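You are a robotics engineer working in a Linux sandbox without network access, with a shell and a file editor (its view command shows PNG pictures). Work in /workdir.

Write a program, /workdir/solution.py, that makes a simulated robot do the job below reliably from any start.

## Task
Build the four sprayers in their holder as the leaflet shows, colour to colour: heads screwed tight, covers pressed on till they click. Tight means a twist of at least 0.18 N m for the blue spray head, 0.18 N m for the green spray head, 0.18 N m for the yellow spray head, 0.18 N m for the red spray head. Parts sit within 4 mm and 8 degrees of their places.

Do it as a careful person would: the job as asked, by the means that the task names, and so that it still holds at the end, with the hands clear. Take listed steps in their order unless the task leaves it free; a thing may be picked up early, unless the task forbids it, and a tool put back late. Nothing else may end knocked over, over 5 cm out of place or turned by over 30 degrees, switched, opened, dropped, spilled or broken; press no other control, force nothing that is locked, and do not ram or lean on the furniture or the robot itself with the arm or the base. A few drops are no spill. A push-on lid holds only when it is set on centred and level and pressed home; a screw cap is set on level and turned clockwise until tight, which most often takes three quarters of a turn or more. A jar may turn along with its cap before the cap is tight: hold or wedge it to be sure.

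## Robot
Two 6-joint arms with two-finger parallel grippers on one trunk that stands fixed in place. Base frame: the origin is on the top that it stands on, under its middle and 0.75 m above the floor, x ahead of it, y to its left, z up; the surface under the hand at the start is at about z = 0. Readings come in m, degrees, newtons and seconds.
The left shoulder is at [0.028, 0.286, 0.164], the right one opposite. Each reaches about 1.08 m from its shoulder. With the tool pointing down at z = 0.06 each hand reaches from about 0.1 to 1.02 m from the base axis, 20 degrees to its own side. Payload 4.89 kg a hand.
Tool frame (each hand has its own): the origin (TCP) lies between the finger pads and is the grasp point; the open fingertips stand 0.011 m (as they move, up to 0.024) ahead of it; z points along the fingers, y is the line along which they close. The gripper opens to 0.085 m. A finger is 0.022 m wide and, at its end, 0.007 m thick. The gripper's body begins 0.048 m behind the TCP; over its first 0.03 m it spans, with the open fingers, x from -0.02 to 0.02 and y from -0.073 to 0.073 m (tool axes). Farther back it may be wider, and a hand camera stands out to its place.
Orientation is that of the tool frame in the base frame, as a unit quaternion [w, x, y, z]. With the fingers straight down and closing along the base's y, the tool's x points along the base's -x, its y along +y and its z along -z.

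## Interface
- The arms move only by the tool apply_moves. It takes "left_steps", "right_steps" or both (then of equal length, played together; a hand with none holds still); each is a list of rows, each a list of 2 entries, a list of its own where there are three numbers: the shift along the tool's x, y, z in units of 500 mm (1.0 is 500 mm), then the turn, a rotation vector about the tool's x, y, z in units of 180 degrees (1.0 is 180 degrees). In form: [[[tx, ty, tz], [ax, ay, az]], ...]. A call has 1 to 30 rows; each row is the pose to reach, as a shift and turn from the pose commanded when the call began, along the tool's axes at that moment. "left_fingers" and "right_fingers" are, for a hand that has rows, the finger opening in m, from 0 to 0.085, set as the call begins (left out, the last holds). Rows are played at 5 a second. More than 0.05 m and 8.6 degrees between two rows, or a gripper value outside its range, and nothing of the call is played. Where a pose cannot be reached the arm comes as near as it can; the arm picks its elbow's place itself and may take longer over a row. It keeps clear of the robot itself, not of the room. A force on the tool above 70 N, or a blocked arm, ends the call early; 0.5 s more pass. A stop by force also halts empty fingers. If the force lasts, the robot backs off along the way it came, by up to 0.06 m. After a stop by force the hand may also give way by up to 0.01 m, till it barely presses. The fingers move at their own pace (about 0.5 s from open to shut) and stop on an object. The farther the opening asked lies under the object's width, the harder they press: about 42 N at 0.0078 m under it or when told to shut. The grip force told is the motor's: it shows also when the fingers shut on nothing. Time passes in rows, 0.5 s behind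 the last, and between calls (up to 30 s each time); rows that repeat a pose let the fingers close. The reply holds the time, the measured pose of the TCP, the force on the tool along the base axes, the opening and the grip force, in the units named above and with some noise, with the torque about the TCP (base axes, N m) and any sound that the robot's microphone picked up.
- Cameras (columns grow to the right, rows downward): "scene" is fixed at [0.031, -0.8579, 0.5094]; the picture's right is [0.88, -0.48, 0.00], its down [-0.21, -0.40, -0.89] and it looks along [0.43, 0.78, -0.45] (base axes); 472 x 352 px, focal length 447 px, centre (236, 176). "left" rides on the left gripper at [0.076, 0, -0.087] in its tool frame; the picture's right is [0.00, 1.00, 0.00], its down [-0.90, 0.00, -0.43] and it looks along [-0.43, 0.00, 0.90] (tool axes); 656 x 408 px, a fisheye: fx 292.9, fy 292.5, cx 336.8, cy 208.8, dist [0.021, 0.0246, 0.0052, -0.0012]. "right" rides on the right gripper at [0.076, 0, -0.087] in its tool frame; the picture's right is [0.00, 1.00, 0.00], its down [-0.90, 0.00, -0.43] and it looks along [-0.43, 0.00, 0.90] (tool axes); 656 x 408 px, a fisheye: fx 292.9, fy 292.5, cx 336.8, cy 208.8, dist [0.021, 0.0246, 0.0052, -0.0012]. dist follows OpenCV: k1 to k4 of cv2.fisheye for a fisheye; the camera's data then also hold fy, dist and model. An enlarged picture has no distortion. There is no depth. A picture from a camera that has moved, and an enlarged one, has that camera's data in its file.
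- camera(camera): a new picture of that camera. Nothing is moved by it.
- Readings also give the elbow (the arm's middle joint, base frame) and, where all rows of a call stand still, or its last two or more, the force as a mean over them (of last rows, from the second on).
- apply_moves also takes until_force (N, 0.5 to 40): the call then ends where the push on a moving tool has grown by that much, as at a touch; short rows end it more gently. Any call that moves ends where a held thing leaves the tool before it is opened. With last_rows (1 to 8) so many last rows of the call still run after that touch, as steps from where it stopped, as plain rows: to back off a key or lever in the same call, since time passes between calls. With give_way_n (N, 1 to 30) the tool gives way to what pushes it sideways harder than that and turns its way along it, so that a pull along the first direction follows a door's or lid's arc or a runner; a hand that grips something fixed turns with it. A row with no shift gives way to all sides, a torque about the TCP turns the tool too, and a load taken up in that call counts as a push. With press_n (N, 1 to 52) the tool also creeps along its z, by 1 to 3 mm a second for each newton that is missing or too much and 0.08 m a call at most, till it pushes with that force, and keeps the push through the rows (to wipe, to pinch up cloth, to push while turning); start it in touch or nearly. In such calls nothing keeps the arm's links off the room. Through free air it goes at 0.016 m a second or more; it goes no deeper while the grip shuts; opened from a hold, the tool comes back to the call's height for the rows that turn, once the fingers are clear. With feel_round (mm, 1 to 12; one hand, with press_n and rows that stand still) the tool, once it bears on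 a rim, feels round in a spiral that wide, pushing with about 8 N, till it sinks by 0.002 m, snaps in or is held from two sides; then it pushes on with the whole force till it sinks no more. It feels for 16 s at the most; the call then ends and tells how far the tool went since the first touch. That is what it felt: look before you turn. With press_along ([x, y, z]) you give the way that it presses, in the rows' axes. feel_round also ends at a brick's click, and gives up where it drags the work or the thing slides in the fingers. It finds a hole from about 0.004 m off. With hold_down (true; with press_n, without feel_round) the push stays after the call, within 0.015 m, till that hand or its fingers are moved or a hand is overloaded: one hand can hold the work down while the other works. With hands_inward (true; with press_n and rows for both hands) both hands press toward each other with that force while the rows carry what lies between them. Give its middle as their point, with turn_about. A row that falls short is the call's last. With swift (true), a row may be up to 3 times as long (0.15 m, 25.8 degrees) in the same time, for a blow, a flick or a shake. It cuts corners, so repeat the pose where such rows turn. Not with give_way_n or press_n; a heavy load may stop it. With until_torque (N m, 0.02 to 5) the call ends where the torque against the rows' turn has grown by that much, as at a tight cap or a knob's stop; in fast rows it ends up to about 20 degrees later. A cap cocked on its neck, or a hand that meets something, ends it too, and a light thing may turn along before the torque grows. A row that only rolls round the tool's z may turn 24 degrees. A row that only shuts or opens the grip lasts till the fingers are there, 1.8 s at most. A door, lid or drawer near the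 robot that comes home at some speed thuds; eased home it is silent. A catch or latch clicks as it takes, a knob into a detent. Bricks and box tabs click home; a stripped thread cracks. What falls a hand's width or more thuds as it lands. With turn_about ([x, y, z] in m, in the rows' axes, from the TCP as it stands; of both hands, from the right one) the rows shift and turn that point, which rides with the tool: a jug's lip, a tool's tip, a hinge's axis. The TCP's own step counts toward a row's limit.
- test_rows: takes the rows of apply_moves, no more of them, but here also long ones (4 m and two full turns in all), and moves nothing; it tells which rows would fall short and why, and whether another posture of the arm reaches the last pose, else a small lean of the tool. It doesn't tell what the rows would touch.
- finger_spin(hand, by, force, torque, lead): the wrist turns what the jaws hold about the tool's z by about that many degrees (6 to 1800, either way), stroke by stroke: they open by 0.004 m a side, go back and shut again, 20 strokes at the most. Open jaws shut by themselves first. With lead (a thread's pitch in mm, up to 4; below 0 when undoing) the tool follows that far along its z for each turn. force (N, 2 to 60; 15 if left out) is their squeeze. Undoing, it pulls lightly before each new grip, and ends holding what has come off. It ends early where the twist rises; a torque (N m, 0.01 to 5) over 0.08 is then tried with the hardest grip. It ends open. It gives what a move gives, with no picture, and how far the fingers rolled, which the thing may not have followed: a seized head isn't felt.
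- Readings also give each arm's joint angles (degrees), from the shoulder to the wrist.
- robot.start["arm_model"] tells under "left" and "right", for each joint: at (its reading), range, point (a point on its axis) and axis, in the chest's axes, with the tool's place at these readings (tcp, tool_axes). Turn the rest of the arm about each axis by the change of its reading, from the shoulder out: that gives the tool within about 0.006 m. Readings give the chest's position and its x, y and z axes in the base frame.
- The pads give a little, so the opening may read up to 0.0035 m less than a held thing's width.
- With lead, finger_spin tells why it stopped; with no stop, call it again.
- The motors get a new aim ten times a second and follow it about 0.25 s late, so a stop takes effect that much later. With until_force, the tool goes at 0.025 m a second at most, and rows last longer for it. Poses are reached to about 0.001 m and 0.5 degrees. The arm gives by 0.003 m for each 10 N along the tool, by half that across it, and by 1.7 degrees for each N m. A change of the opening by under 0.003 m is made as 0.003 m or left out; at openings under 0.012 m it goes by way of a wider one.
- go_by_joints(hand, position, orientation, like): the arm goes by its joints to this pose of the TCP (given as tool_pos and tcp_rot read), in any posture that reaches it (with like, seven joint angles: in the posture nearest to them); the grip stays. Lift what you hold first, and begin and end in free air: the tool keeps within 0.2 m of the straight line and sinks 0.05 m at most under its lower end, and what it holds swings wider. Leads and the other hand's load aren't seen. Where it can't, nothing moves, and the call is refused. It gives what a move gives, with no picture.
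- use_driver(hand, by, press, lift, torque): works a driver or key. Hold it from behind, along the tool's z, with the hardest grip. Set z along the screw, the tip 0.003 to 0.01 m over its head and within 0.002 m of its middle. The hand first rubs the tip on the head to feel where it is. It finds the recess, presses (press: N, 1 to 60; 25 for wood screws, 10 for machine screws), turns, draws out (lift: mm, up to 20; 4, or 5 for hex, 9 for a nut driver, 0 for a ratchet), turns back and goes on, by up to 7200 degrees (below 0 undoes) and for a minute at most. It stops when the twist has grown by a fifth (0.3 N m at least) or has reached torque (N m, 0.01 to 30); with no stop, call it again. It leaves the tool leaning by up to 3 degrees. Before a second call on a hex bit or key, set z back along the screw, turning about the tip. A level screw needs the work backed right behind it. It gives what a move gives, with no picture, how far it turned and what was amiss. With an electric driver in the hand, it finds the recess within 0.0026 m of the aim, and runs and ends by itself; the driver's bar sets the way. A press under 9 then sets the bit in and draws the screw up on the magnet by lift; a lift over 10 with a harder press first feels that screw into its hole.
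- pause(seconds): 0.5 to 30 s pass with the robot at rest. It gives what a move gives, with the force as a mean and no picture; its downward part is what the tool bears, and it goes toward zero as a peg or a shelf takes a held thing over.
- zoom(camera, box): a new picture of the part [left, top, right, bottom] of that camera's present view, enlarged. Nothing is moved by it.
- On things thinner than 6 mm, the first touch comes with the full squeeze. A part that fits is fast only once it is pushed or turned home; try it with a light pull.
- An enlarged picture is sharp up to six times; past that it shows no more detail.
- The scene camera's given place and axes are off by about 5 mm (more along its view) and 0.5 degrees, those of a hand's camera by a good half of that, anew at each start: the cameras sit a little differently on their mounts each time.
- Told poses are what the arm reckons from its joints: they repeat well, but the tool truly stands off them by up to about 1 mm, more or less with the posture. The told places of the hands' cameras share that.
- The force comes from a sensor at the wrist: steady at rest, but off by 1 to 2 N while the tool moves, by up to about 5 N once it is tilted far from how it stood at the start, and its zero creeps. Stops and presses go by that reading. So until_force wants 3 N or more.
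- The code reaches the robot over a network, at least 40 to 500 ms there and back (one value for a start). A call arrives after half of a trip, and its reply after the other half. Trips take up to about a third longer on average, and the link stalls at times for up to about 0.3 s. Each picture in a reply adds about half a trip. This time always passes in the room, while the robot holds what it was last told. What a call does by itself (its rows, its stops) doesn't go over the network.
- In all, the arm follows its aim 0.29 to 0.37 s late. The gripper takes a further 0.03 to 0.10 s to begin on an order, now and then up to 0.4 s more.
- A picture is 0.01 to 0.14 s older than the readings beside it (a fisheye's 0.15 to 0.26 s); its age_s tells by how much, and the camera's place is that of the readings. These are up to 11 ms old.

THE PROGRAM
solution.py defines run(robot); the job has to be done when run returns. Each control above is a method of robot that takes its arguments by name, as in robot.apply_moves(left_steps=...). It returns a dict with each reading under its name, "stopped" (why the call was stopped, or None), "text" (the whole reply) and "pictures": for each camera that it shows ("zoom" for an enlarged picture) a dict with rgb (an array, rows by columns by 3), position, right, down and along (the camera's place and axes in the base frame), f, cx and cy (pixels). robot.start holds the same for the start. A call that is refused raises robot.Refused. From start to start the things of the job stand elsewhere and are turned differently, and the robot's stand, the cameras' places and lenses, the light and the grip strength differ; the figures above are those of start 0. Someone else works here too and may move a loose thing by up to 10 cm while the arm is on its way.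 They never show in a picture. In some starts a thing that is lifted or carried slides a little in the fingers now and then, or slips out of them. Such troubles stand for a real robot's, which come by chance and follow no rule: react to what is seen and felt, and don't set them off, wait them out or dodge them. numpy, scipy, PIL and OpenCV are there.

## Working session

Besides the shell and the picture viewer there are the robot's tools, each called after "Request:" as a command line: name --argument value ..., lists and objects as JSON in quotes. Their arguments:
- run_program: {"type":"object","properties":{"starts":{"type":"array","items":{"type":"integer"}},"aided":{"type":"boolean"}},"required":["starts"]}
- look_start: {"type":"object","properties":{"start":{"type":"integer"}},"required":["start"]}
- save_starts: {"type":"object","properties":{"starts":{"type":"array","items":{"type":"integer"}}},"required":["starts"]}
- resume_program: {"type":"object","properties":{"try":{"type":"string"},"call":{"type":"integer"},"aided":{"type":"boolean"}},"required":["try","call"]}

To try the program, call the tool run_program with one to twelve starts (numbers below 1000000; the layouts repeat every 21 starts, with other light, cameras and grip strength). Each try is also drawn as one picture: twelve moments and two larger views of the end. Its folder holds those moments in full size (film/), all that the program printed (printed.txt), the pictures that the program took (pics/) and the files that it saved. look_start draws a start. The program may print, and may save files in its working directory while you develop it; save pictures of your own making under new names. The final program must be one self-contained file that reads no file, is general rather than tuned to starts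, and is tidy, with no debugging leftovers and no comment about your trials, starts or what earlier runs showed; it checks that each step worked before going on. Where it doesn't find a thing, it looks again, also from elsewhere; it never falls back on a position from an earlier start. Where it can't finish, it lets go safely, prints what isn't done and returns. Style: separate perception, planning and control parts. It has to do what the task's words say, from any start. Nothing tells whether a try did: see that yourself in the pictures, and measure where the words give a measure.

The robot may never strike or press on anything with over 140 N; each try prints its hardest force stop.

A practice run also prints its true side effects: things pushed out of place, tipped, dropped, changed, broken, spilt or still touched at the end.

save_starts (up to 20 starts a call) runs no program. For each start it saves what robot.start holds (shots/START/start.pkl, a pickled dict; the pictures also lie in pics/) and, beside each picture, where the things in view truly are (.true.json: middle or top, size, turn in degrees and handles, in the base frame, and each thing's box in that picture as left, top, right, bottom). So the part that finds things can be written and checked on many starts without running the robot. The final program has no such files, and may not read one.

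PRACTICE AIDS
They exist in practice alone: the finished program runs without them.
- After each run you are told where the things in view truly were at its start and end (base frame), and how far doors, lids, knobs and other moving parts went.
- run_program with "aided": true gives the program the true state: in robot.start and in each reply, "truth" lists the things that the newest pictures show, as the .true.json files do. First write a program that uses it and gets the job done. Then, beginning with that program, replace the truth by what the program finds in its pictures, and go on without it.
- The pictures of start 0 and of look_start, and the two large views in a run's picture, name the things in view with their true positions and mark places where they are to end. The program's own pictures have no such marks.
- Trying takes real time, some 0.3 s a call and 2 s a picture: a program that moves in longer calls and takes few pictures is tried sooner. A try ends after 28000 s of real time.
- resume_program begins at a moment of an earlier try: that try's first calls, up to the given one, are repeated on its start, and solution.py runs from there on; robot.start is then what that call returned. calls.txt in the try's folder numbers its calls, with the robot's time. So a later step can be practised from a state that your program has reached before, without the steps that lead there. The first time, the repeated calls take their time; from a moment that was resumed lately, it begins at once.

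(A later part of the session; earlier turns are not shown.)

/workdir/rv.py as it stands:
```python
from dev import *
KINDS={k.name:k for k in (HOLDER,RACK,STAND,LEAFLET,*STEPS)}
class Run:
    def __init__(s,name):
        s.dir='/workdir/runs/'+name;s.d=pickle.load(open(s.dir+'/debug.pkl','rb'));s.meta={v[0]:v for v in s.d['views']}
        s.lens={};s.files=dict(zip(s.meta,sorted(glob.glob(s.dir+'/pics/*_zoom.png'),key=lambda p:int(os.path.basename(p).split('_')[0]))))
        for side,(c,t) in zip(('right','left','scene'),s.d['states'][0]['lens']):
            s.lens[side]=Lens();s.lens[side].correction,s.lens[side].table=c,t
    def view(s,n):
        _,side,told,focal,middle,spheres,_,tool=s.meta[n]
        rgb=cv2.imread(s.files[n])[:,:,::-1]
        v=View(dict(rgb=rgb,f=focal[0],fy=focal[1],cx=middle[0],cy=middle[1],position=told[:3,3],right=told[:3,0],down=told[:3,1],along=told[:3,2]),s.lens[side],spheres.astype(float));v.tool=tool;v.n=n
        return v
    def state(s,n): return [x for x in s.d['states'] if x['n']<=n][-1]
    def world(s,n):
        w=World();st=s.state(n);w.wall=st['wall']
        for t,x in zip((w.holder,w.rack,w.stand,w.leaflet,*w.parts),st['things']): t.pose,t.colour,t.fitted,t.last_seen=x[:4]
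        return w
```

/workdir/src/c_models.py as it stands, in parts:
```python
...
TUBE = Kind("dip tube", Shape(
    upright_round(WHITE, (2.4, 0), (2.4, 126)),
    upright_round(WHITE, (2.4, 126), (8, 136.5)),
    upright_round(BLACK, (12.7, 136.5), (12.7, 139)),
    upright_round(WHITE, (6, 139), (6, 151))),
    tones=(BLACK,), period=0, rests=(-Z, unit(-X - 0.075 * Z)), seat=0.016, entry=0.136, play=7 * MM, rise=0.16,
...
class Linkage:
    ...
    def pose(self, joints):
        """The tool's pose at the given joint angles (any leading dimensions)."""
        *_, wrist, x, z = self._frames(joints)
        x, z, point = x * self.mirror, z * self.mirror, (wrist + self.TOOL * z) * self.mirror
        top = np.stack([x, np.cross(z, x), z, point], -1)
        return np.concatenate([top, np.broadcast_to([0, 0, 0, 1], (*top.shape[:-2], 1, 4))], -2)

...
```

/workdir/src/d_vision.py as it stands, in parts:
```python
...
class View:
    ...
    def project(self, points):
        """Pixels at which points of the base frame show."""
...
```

```bash
cd /workdir; grep -n -m1 -B75 "NOT FOUND" runs/042_start36/log.txt | grep -E "zoom|detect|advance" | head -12 | cut -c1-200; cat > t.py <<'E'
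from rv import *
R=Run('042_start36');n0=R.d['states'][0]['n'];ns=[n for n in R.meta if n>n0][:4];print(ns)
w=R.world(n0);print([ (t.centre*1000).round() for t in w.parts if t.kind is TUBE and t.pose is not None],w.rack.pose[:3,3],R.d['states'][0]['things'][12:16])
ims=[]
for n in ns:
    v=R.view(n);im=v.rgb.copy();im[~v.open]=im[~v.open]*[1,0.6,0.6];p=v.project(np.array([0.167,-0.33,0.146]));cv2.circle(im,tuple(p.astype(int).tolist()),25,(0,255,0),1);ims.append(im);print(n,R.meta[n][1],v.pose[:3,3])
cv2.imwrite('m.png',np.vstack([np.hstack(ims[:2]),np.hstack(ims[2:])])[:,:,::-1])
E
OMP_NUM_THREADS=1 python t.py | cut -c1-300
```

```text
127-   detect 16 views: dip tube MISSING
130-  #70 zoom right
131-  #71 zoom right
133-  #73 zoom right
134-  #74 zoom right
136-  #76 zoom right
137-  #77 zoom right
157-   detect 22 views: dip tube MISSING
160-  #80 zoom left
161-  #81 zoom left
163-  #83 zoom left
164-  #84 zoom left
[40, 42, 47, 48]
[array([ 235., -330.,   84.]), array([ 372., -332.,   83.]), array([ 302., -331.,   83.])] [ 0.2701 -0.3311  0.    ] [(None, '', False, array([[ 1.    ,  0.0012,  0.0001,  0.1677],
       [-0.0012,  1.    ,  0.    , -0.331 ],
       [-0.0001, -0.    ,  1.    ,  0.008 ],
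       [ 0.    ,  0.    ,  0.    ,  1.    ]])), (array([[ 0.9952,  0.098 , -0.    ,  0.2353],
       [-0.098 ,  0.9952,  0.    , -0.3303],
       [ 0.    , -0.    ,  1.    ,  0.008 ],
       [ 0.    ,  0.    ,  0.    ,  1.    ]]), '', False, None), (array([[ 0.9984, -0.0574, -0.    ,  0.3724],
       [ 0.0574,  0.9984,  0.    , -0.3316],
       [ 0.    , -0.    ,  1.    ,  0.008 ],
       [ 0.    ,  0.    ,  0.    ,  1.    ]]), '', False, None), (array([[ 0.9758,  0.2186, -0.    ,  0.3024],
       [-0.2186,  0.9758,  0.    , -0.3313],
       [ 0.    , -0.    ,  1.    ,  0.008 ],
       [ 0.    ,  0.    ,  0.    ,  1.    ]]), '', False, None)]
40 right [ 0.1139 -0.1842  0.4237]
42 right [ 0.2684 -0.2102  0.4233]
47 right [ 0.487  -0.1833  0.4646]
48 right [ 0.4869 -0.1832  0.4646]
```

View /workdir/m.png

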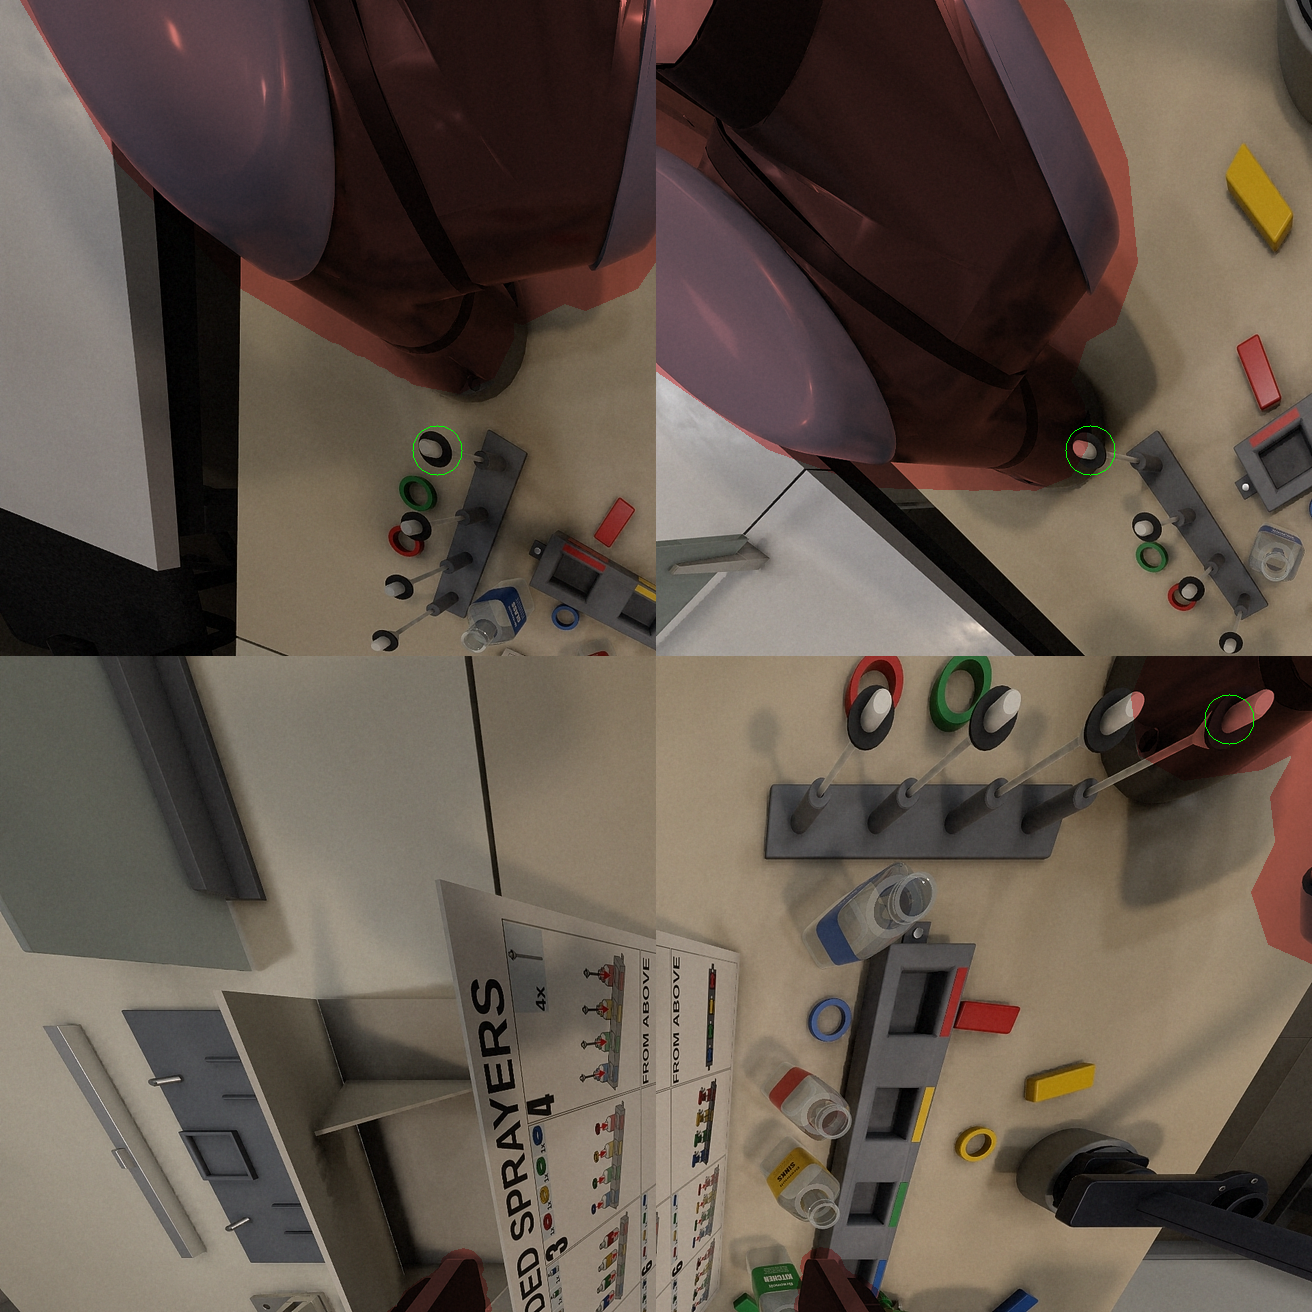

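```bash
cd /workdir; grep -n -A14 -m1 "== advance" runs/042_start36/log.txt | cut -c1-200
```

```text
39:== advance bottle ['red', 'yellow', 'green', 'blue'] after call 37 cpu 31
40-  #38 t93 l 8  [418.0 58.9 381.5] yaw -70.0 F [0.2 -0.5 0.5] Tz 0.00 w 85.3 0 q -40   
41-  #39 t96 r 10  [179.3 -151.2 340.0] yaw 30.1 F [-0.3 -0.1 0.3] Tz 0.00 w 85.3 0 q 9   
42-  #40 zoom right
43-  #41 t99 r 10  [329.2 -250.5 339.4] yaw -29.8 F [-0.4 -0.2 0.3] Tz 0.00 w 85.3 0 q 37   
44-  #42 zoom right
45-     fit dip tube 104/105 moved [0.7 -0.6 0.0] [-0.0 -0.0 3.7] ERR [0.0 -0.9 0.5] yaw 0.0 tilt 0.0/0
46-     fit dip tube 105/105 moved [0.6 -0.7 0.0] [0.0 -0.0 0.7] ERR [-0.0 -2.0 0.5] yaw 0.0 tilt 0.0/1
47-     fit green neck ring 307/307 moved [1.0 -0.7 0.0] [0.0 -0.0 -0.2] ERR [0.6 -2.3 -0.5] yaw 0.0 tilt 0.0/0
48-     fit blue bottle 156/190 moved [-0.7 -1.9 0.0] [0.0 0.0 -0.3] ERR [0.6 -1.2 -0.0] yaw -0.7 tilt 0.0/0
49-     fit red pump cover 149/150 moved [-0.2 -0.3 0.0] [0.0 0.0 0.1] 
50-     fit red neck ring 206/208 moved [0.7 -1.0 0.0] [0.0 -0.0 -0.8] ERR [-0.2 -2.2 -0.5] yaw 0.0 tilt 0.0/0
51-   detect 2 views: dip tube MISSING
52-  #43 t104 r 12  [113.8 -58.3 622.2] yaw 22.7 F [0.2 -0.6 -0.7] Tz -0.02 w 85.3 0 q 37   
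53-     fit dip tube 103/105 moved [0.0 -0.0 0.0] [-0.0 0.0 -4.0] ERR [0.1 -1.0 0.5] yaw 0.0 tilt 0.0/0
```

```bash
cd /workdir; grep -n -B8 -m2 "fell short" runs/042_start35/log.txt | cut -c1-330; echo; grep -n -B4 "no free way" runs/042_start{38,28}/log.txt | cut -c1-220 | head -40
```

```text
308-     fit yellow neck ring 144/146 moved [-1.7 -0.5 0.0] [0.0 0.0 0.7] ERR [-1.0 -1.3 -0.5] yaw 0.0 tilt 0.0/0
309-  #192 t490 r 2  [170.2 -374.2 49.3] yaw -153.9 F [-2.6 0.5 1.3] Tz 0.14 w 61.6 0 q 156   
310-     off by [1.5 1.3 2.2] 0.2 deg
311-  #193 zoom right
312-     fit yellow neck ring 131/138 moved [0.1 -0.2 0.0] [-0.0 0.0 1.6] ERR [-0.9 -1.5 -0.5] yaw 0.0 tilt 0.0/0
313-  #194 t492 r 1  [170.1 -374.2 49.4] yaw -153.9 F [-2.7 0.3 1.2] Tz 0.13 w 61.6 0 q 156   
314-     off by [1.4 1.3 2.3] 1.8 deg
315-  #195 t493 r 6 force=5 [170.1 -374.2 49.4] yaw -153.9 F [-2.7 0.4 1.4] Tz 0.13 w 61.6 0 q 156   
316:!! TROUBLE the right arm fell short
--
323-     fit yellow neck ring 144/146 moved [-0.0 0.1 -0.0] [0.0 -0.0 1.3] ERR [-0.9 -1.4 -0.5] yaw 0.0 tilt 0.0/0
324-  #199 t515 r 2  [171.6 -373.8 50.4] yaw -151.2 F [-2.5 0.7 0.3] Tz 0.15 w 61.6 0 q 155   
325-     off by [2.9 1.5 3.3] 0.3 deg
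326-  #200 zoom right
327-     fit yellow neck ring 131/138 moved [-0.4 -0.4 0.0] [-0.0 0.0 0.4] ERR [-1.3 -1.8 -0.5] yaw 0.0 tilt 0.0/0
328-  #201 t517 r 1  [171.5 -373.7 50.5] yaw -151.2 F [-2.2 0.8 0.2] Tz 0.15 w 61.6 0 q 155   
329-     off by [3.3 1.9 3.4] 0.8 deg
330-  #202 t518 r 6 force=5 [171.4 -373.7 48.5] yaw -151.2 F [-3.0 1.3 1.0] Tz 0.23 w 61.6 0 q 155   
331:!! TROUBLE the right arm fell short

runs/042_start38/log.txt-506--- searched red spray head calls 4 at [260 315 27] tilt 123  | true None
runs/042_start38/log.txt-507-== advance spray head ['red', 'yellow', 'green'] after call 316 cpu 66
runs/042_start38/log.txt-508--- pick green spray head [149 249 29] right cost 1.3 slant 0 w 24 open 44 release 44 to [343.8 -15.2 134.2]
runs/042_start38/log.txt-509-  #317 t714 l 6  [499.0 162.1 381.0] yaw -15.1 F [-0.6 0.2 0.9] Tz -0.01 w 0.0 26 q 0   
runs/042_start38/log.txt:510:!! TROUBLE the right arm finds no free way
--
runs/042_start38/log.txt-581--- searched red spray head calls 5 at [-12 86 17] tilt 96  | true None
runs/042_start38/log.txt-582-== advance spray head ['red', 'yellow', 'green'] after call 354 cpu 80
runs/042_start38/log.txt-583--- pick red spray head [-12 86 17] right cost 7.4 slant 36 w 78 open 85 release 85 to [229.9 -74.3 0.0]
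runs/042_start38/log.txt-584-  #355 t806 l 8  [418.1 58.4 379.9] yaw -25.9 F [-0.5 0.3 1.3] Tz 0.02 w 0.0 27 q 4   
runs/042_start38/log.txt:585:!! TROUBLE the right arm finds no free way
runs/042_start38/log.txt-586-== advance spray head ['red', 'yellow', 'green'] after call 355 cpu 80
runs/042_start38/log.txt-587--- pick red spray head [-12 86 17] right cost 7.7 slant 36 w 78 open 85 release 85 to [211.4 -180.0 0.0]
runs/042_start38/log.txt:588:!! TROUBLE the right arm finds no free way
runs/042_start38/log.txt-589-== advance spray head ['red', 'yellow', 'green'] after call 355 cpu 80
runs/042_start38/log.txt-590--- pick yellow spray head [307 176 16] right cost 9.2 slant 39 w 78 open 85 release 85 to [150.1 125.7 0.0]
runs/042_start38/log.txt-591-  #356 t810 l 5  [499.5 163.8 380.2] yaw -10.8 F [-0.2 -0.1 0.7] Tz -0.01 w 0.0 26 q 4   
runs/042_start38/log.txt:592:!! TROUBLE the right arm finds no free way
--
runs/042_start28/log.txt-687-   detect 12 views: blue bottle MISSING, dip tube [76 -254 9] t85
runs/042_start28/log.txt-688--- searched dip tube calls 21 at [76 -254 9] tilt 85  | true [76 -254 8] tilt 86
runs/042_start28/log.txt-689-== advance dip tube ['red', 'yellow', 'green'] after call 370 cpu 122
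runs/042_start28/log.txt-690--- pick dip tube [76 -254 9] right cost 6.8 slant 60 w 12 open 32 release 32 to [296.3 -184.1 16.1]
runs/042_start28/log.txt:691:!! TROUBLE the right arm finds no free way
```

```bash
cd /workdir; grep -n -A62 "not held as it was taken" runs/042_start37/log.txt | cut -c1-200 | grep -vE "zoom" | head -30; echo ...; grep -n -B22 "not held as it was taken" runs/042_start37/log.txt | cut -c1-200 | grep -v zoom; grep -n -A30 -m1 "lowered green bottle" runs/042_start37/log.txt | cut -c1-200 | head -8
```

```text
104:!! TROUBLE the yellow bottle is not held as it was taken
105-  #77 t181 l 5  [294.1 -72.2 312.1] yaw 90.4 F [1.0 0.4 -0.7] Tz -0.01 w 41.2 34 q 138   
106-  #78 t183 r 6  [19.0 -56.8 622.6] yaw 37.4 F [0.9 -0.4 0.1] Tz 0.00 w 85.3 0 q 38   
107-  #79 t190 l 30  [473.0 287.5 147.2] yaw -40.6 F [0.5 -0.1 0.6] Tz 0.01 w 41.2 34 q -42   
108-  #80 t195 l 20  [558.0 298.1 169.1] yaw -149.9 F [0.8 0.0 0.2] Tz 0.01 w 41.2 34 q -149   
110-     fit yellow bottle 0/74 moved [-0.0 0.0 -0.0] [-0.0 0.0 0.0] ERR [-20.0 -11.9 -15.8] yaw -1.9 tilt 0.2/65
111-     fit yellow bottle 0/74 moved [-0.0 0.0 -0.0] [-0.0 0.0 0.0] ERR [-20.0 -11.9 -15.8] yaw -1.9 tilt 0.2/65
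112-  #82 t202 l 30 force=3 [558.2 299.2 109.8] yaw -149.9 F [1.1 0.3 0.5] Tz 0.02 w 41.2 34 q -149   
113-  #83 t204 l 6 force=3 [558.5 298.7 97.7] yaw -149.9 F [0.8 -0.7 1.0] Tz 0.05 w 41.2 34 q -149   
114-  #84 t205 l 1 fingers=0.064 [558.4 299.0 98.9] yaw -149.9 F [1.1 -0.5 0.9] Tz 0.03 w 64.4 0 q -149   
115-  #85 t207 l 3  [558.6 299.1 199.8] yaw -150.0 F [1.0 0.1 -0.5] Tz 0.00 w 64.4 0 q -149   
116-== advance bottle ['yellow', 'green', 'blue'] after call 85 cpu 37
117-  #86 t212 l 22  [530.7 299.7 339.7] yaw -0.2 F [0.7 0.2 -0.3] Tz 0.02 w 64.4 0 q -2   
119-  #88 t214 l 7  [660.2 149.5 339.3] yaw -0.2 F [0.5 0.3 0.5] Tz 0.02 w 64.4 0 q 12   
121-   detect 2 views: yellow bottle [575 308 28] t90
122--- searched yellow bottle calls 4 at [575 308 28] tilt 90  | true [575 308 28] tilt 90
123-== advance bottle ['yellow', 'green', 'blue'] after call 89 cpu 37
124--- pick yellow bottle [575 308 28] right cost 7.1 slant 30 w 44 open 64 release 64 to [294.8 -74.7 6.2]
125-  #90 t218 l 11  [393.8 370.1 487.2] yaw 27.4 F [1.0 -0.3 0.6] Tz 0.03 w 64.4 0 q 12   
126-  #91 t223 r 21 fingers=0.064 [484.7 254.6 178.0] yaw 31.0 F [-0.2 0.9 0.9] Tz -0.03 w 64.1 0 q 18   
128-     fit yellow bottle 68/72 moved [2.1 1.7 0.0] [0.9 -1.0 -0.2] ERR [2.3 2.1 0.1] yaw -12.5 tilt 91.4/90
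129-  #93 t225 r 4  [554.7 298.0 95.2] yaw 30.9 F [0.0 0.6 0.1] Tz -0.01 w 64.1 0 q 16   
131-     fit yellow bottle 108/130 moved [-0.1 -0.3 0.0] [-0.4 0.1 -0.3] ERR [2.2 1.8 0.1] yaw -26.6 tilt 91.1/90
132-  #95 t226 r 1  [554.6 297.9 94.2] yaw 30.9 F [0.0 0.5 -0.1] Tz -0.01 w 64.1 0 q 16   
133-  #96 t230 r 13 force=5 [555.1 297.1 39.1] yaw 30.9 F [-0.4 0.6 0.2] Tz -0.02 w 64.1 0 q 16   
134-  #97 t231 r 1 fingers=0 [555.2 297.0 39.5] yaw 30.5 F [0.3 0.6 0.5] Tz 0.00 w 41.2 34 q 16   
135-  #98 t233 r 2  [555.0 296.8 83.0] yaw 30.5 F [0.1 0.9 -1.4] Tz -0.03 w 41.2 34 q 16   
136-  #99 t238 r 21  [295.1 -63.1 164.7] yaw 90.2 F [0.4 1.2 0.1] Tz -0.01 w 41.2 34 q -19   
138-     fit yellow bottle 39/42 moved [-0.1 0.3 -0.1] [0.0 0.7 -0.0] ERR [-0.1 0.4 -3.0] yaw 0.2 tilt 0.7/1
139-     fit yellow bottle 41/41 moved [6.0 0.2 -5.1] [0.0 1.2 -0.1] ERR [-0.1 1.6 4.8] yaw 0.2 tilt 1.2/1
...
83-  #66 t153 r 9  [438.1 -435.7 340.5] yaw -60.0 F [-0.2 1.0 -0.7] Tz 0.02 w 85.3 0 q 37   
85-     fit dip tube 107/116 moved [0.2 -0.5 -0.0] [0.0 -0.0 1.8] ERR [-0.1 -0.2 0.5] yaw 0.0 tilt 0.0/0
86-     fit dip tube 125/125 moved [0.2 -0.5 -0.0] [0.0 -0.0 -2.6] ERR [-0.3 -1.1 0.5] yaw 0.0 tilt 0.0/1
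87-     fit dip tube 94/94 moved [0.2 -0.2 -0.0] [0.0 0.0 -1.8] ERR [0.6 -1.0 0.5] yaw 0.0 tilt 0.0/0
88-   detect 2 views: yellow bottle [259 -423 73] t0
89--- searched yellow bottle calls 5 at [259 -423 73] tilt 0  | true [259 -423 73] tilt 0
90-== advance bottle ['yellow', 'green', 'blue'] after call 67 cpu 34
91--- pick yellow bottle [259 -423 73] left cost 1.4 slant 10 w 44 open 64 release 64 to [294.8 -74.7 6.2]
92-  #68 t158 r 15  [206.2 -85.2 622.0] yaw 7.9 F [0.1 0.4 0.0] Tz 0.01 w 85.3 0 q 37   
93-  #69 t162 l 19 fingers=0.064 [259.5 -420.7 182.8] yaw 77.7 F [1.3 0.4 1.3] Tz -0.01 w 64.7 0 q 144   
95-     fit yellow bottle 45/50 moved [-0.1 -0.1 0.0] [-0.0 0.0 -0.1] ERR [0.3 0.0 0.0] yaw 0.8 tilt 0.0/0
96-  #71 t163 l 1  [259.8 -420.6 183.0] yaw 77.7 F [1.3 0.5 1.0] Tz 0.00 w 64.7 0 q 144   
97-  #72 t168 l 18 force=5 [259.4 -420.3 104.8] yaw 77.7 F [0.4 0.8 0.3] Tz 0.02 w 64.7 0 q 144   
98-  #73 t170 l 1 fingers=0 [259.7 -420.3 105.7] yaw 77.7 F [0.1 0.8 2.7] Tz 0.02 w 41.2 34 q 144   
99-  #74 t171 l 2  [259.6 -420.3 147.8] yaw 77.7 F [0.3 0.8 -0.4] Tz 0.01 w 41.2 34 q 144   
100-  #75 t178 l 25  [294.3 -72.6 170.7] yaw 90.4 F [0.7 -0.4 0.2] Tz 0.02 w 41.2 34 q 138   
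102-     fit yellow bottle 0/75 moved [-0.0 -0.0 0.0] [-0.0 0.0 -0.0] ERR [-0.7 23.1 -15.2] yaw -1.6 tilt 0.1/65
103-     fit yellow bottle 0/75 moved [-0.0 -0.0 0.0] [-0.0 0.0 -0.0] ERR [-0.7 23.1 -15.2] yaw -1.6 tilt 0.1/65
104:!! TROUBLE the yellow bottle is not held as it was taken
188:-- lowered green bottle True calls 2 at [0.0 0.0 2.7] seat [0.0 0.0 0.0]
189-  #127 t297 l 1 fingers=0.076 [306.7 33.5 109.3] yaw 0.9 F [-2.5 1.5 0.5] Tz 0.18 w 76.0 0 q 16   
190-  #128 t298 l 3  [306.6 33.4 203.4] yaw 0.9 F [-2.5 1.3 0.9] Tz 0.14 w 76.0 0 q 16   
191-  #129 zoom left
192-     fit green bottle 52/58 moved [-0.7 -1.8 0.0] [0.0 -0.0 -1.4] ERR [-1.2 -2.9 0.2] yaw -0.3 tilt 0.0/180
193-== advance bottle ['blue'] after call 129 cpu 43
194--- pick blue bottle [403 -73 73] right cost 0.3 slant 0 w 44 open 64 release 64 to [294.3 144.5 6.2]
195-  #130 t303 l 17  [18.3 56.1 623.2] yaw -59.2 F [0.5 -0.1 -0.5] Tz 0.00 w 76.0 0 q 16   
```

```bash
cd /workdir && wc -l src/*.py && cat src/a_geometry.py src/b_shapes.py
```

```text
   106 src/a_geometry.py
   131 src/b_shapes.py
   245 src/c_models.py
   231 src/d_vision.py
   101 src/e_fit.py
   389 src/f_world.py
   254 src/g1_planning.py
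   256 src/g2_transfer.py
   163 src/h_control.py
   143 src/i_cell.py
   329 src/j_job.py
  2348 total
"""Builds four colour-coded sprayers in their holder.

The file has four parts: models (what the things and the robot look like),
perception (what the pictures show), planning (where the arms may go) and
control (what the arms do). Lengths are in metres, angles in degrees unless a
name says otherwise, and a pose is a 4 x 4 matrix in the robot's base frame.
"""
import itertools
from collections import namedtuple
from contextlib import suppress
from dataclasses import dataclass
from functools import cached_property, lru_cache, partial

import cv2
import numpy as np
from scipy.sparse.csgraph import dijkstra
from scipy.spatial import ConvexHull
from scipy.spatial.transform import Rotation

cv2.setNumThreads(1)

MM = 0.001
X, Y, Z = np.eye(3)


def unit(v):
    return v / np.maximum(np.linalg.norm(v, axis=-1, keepdims=True), 1e-12)


def shift(x=0.0, y=0.0, z=0.0):
    pose = np.eye(4)
    pose[:3, 3] = x, y, z
    return pose


def turn(axis, degrees):
    pose = np.eye(4)
    pose[:3, :3] = Rotation.from_rotvec(np.asarray(axis, float) * degrees, degrees=True).as_matrix()
    return pose


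def inverse(pose):
    back = np.eye(4)
    back[:3, :3] = pose[:3, :3].T
    back[:3, 3] = -pose[:3, :3].T @ pose[:3, 3]
    return back


def carry(pose, points):
    return np.asarray(points) @ pose[:3, :3].T + pose[:3, 3]


def rotation_vector(pose):
    return Rotation.from_matrix(pose[:3, :3]).as_rotvec(degrees=True)


def squared(pose):
    """A pose without the rounding errors that have gathered in its axes."""
    return shift(*pose[:3, 3]) @ turn(rotation_vector(pose), 1)


def angle_between(a, b):
    return float(np.degrees(np.arccos(np.clip(unit(a) @ unit(b), -1, 1))))


def heading(pose):
    return float(np.degrees(np.arctan2(pose[1, 0], pose[0, 0])))


def wrapped(degrees, period=360):
    return (degrees + period / 2) % period - period / 2


def nudged(pose, step):
    """The pose after a shift (step[:3]) and a turn in radians (step[3:]) in its own axes."""
    return pose @ shift(*step[:3]) @ turn(step[3:], np.degrees(1))


def adjoint(pose):
    """Turns a small step (see nudged) of a frame at this pose into the same step of the outer frame."""
    rotation = pose[:3, :3]
    return np.block([[rotation, np.cross(pose[:3, 3], rotation.T).T], [np.zeros((3, 3)), rotation]])


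def pointing_down(x, y, z, yaw=0.0):
    """A tool pose with the fingers straight down and the camera looking toward the given heading."""
    return shift(x, y, z) @ turn(Z, yaw) @ np.diag([-1.0, 1, -1, 1])


def between(a, b, share):
    """The pose a share of the way along the straight move from a to b."""
    step = inverse(a) @ b
    return a @ shift(*step[:3, 3] * share) @ turn(rotation_vector(step), share)


def separation(a, b):
    """Distance and angle between two poses."""
    step = inverse(a) @ b
    return float(np.linalg.norm(step[:3, 3])), float(np.linalg.norm(rotation_vector(step)))


def straight(a, b, step, swing=8.0):
    """Poses along the straight move from a to b, at most step and swing apart, without a."""
    distance, angle = separation(a, b)
    count = int(max(distance / step, angle / swing)) + 1
    return [between(a, b, (k + 1) / count) for k in range(count)]


# ======================================================================
# Models
# ======================================================================

COLOURS = ("blue", "green", "yellow", "red")
OWN, WHITE, BLACK, GREY, CLEAR, PRINT, STREAK = "own colour", "white", "black", "grey", "clear", "print", "pale streak"


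def slab(x, y, z, bevel=0.0):
    """Corner points of a box with the given extents in mm and bevelled edges."""
    low, high = np.array([x, y, z], float).T
    signs = np.array(list(itertools.product((-1, 1), repeat=3)))
    inner = (low + high) / 2 + signs * ((high - low) / 2 - bevel)
    return np.concatenate([inner + signs * axis * bevel for axis in (X, Y, Z)]) * MM


def spindle(*profile, at=(0, 0), sides=32):
    """Points of a round body from (radius, height) pairs in mm."""
    a = np.linspace(0, 2 * np.pi, sides, endpoint=False)
    return np.concatenate([np.c_[at[0] + r * np.cos(a), at[1] + r * np.sin(a), np.full(sides, z)]
                           for r, z in profile]) * MM


def rounded(length, width, radius, z):
    """Points of an upright prism with rounded corners, in mm."""
    a = np.radians([90 * k + step for k in range(4) for step in np.linspace(0, 90, 6)])
    centres = np.repeat([[1, 1], [-1, 1], [-1, -1], [1, -1]], 6, axis=0) * [length / 2 - radius, width / 2 - radius]
    outline = centres + radius * np.c_[np.cos(a), np.sin(a)]
    return np.concatenate([np.c_[outline, np.full(len(a), height)] for height in z]) * MM


class Hull:
    """The planes and edges of the convex hull of some points.

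    An edge has its two ends and the normals of its two faces, each as long as that face is wide.
    """

    def __init__(self, points):
        hull = ConvexHull(points)
        self.corners = points[hull.vertices]
        self.planes = np.unique(hull.equations.round(6), axis=0)
        edges = [(*np.delete(hull.simplices[face], k), face, other)
                 for face, others in enumerate(hull.neighbors) for k, other in enumerate(others)
                 if face < other and hull.equations[face, :3] @ hull.equations[other, :3] < 0.99999]
        start, end, face, other = np.array(edges).T
        offsets, normals = self.corners - points[start, None], []
        for normal in hull.equations[face, :3], hull.equations[other, :3]:
            on_face = np.abs(np.einsum("ecj,ej->ec", offsets, normal)) < 1e-6
            across = np.einsum("ecj,ej->ec", offsets, np.cross(normal, unit(points[end] - points[start])))
            normals.append(normal * (np.abs(across) * on_face).max(1, keepdims=True))
        self.edges = points[start], points[end], *normals

    def span(self, origin, rays):
        """Where rays enter and leave the hull, and the plane through which they enter."""
        rate = rays @ self.planes[:, :3].T
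        rate[np.abs(rate) < 1e-12] = 1e-12
        reach = -(self.planes[:, :3] @ origin + self.planes[:, 3]) / rate
        entries = np.where(rate < 0, reach, -np.inf)
        return entries.max(1), np.where(rate > 0, reach, np.inf).min(1), entries.argmax(1)


class Solid:
    """A convex body of one tone. It may have a convex hole, or be a sleeve without top and bottom."""

    def __init__(self, points, tone, hole=None, sleeve=False, corner=0.0):
        self.hull, self.tone, self.sleeve = Hull(points), tone, sleeve
        self.hole = None if hole is None else Hull(hole)
        low, high = points.min(0), points.max(0)
        self.centre, self.half = (low + high) / 2, (high - low) / 2
        self.corner = min(corner * MM, *self.half[:2])

    def edges(self):
        start, end, one, other = self.hull.edges
        if self.sleeve:
            one, other = (np.where(np.abs(unit(n)[:, 2:]) > 0.9, 0, n) for n in (one, other))
        if self.hole is None:
            return start, end, one, other
        a, b, *normals = self.hole.edges
        rim = (np.abs(a[:, 2] - b[:, 2]) < 1e-6) & (np.abs(a[:, 2] - self.centre[2]) > self.half[2] - 1e-5)
        normals = [np.where(np.abs(unit(n)[:, 2:]) > 0.9, n, -n) for n in normals]
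        return tuple(np.concatenate([outer, inner[rim]]) for outer, inner in zip((start, end, one, other), (a, b, *normals)))

    def depth(self, origin, rays):
        enter, leave, plane = self.hull.span(origin, rays)
        if self.hole is not None:
            hole_in, hole_out, _ = self.hole.span(origin, rays)
            enter = np.where((hole_in < enter + 1e-5) & (enter < hole_out), hole_out + 1e-5, enter)
        hit = (enter < leave) & (enter > 0)
        if self.sleeve:
            hit &= np.abs(self.hull.planes[plane, 2]) < 0.9
        return np.where(hit, enter, np.inf)


class Shape:
    """A thing made of solids, with sample points along all its edges."""

    def __init__(self, *solids, spacing=1.5 * MM):
        self.solids = solids
        self.opaque = [solid for solid in solids if solid.tone != CLEAR]
        self.corners = np.concatenate([solid.hull.corners for solid in solids])
        self.centre = (self.corners.min(0) + self.corners.max(0)) / 2
        self.radius = np.linalg.norm(self.corners - self.centre, axis=1).max()
        self.tones = np.array([solid.tone for solid in self.opaque] + [""])
        self.glossy = np.array([solid.tone == OWN and not solid.sleeve for solid in self.opaque])
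        samples = []
        for index, solid in enumerate(self.opaque):
            start, end, one, other = solid.edges()
            length = np.linalg.norm(end - start, axis=1)
            count = np.maximum(1, np.round(length / spacing)).astype(int)
            edge = np.repeat(np.arange(len(count)), count)
            share = np.concatenate([(np.arange(n) + 0.5) / n for n in count])[:, None]
            samples.append((start[edge] + share * (end - start)[edge], unit(end - start)[edge], one[edge],
                            other[edge], (length / count)[edge], np.full(len(edge), index)))
        self.points, self.tangents, self.one, self.other, self.lengths, self.owners = map(np.concatenate, zip(*samples))

    def blocks(self, origin, points):
        """Which of some points lie behind the shape or within it."""
        distance = np.linalg.norm(points - origin, axis=1)
        rays = (points - origin) / distance[:, None]
        hidden = np.linalg.norm(np.cross(self.centre - origin, rays), axis=1) < self.radius
        if hidden.any():
            hidden[hidden] = np.min([solid.depth(origin, rays[hidden]) for solid in self.solids], axis=0) < distance[hidden] + MM
        return hidden

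    def cast(self, origin, rays):
        """Depth of the first hit along each ray and the index of the solid that is hit (-1 for none)."""
        depths = np.array([solid.depth(origin, rays) for solid in self.opaque])
        depth = depths.min(0)
        return depth, np.where(np.isfinite(depth), depths.argmin(0), -1)
```

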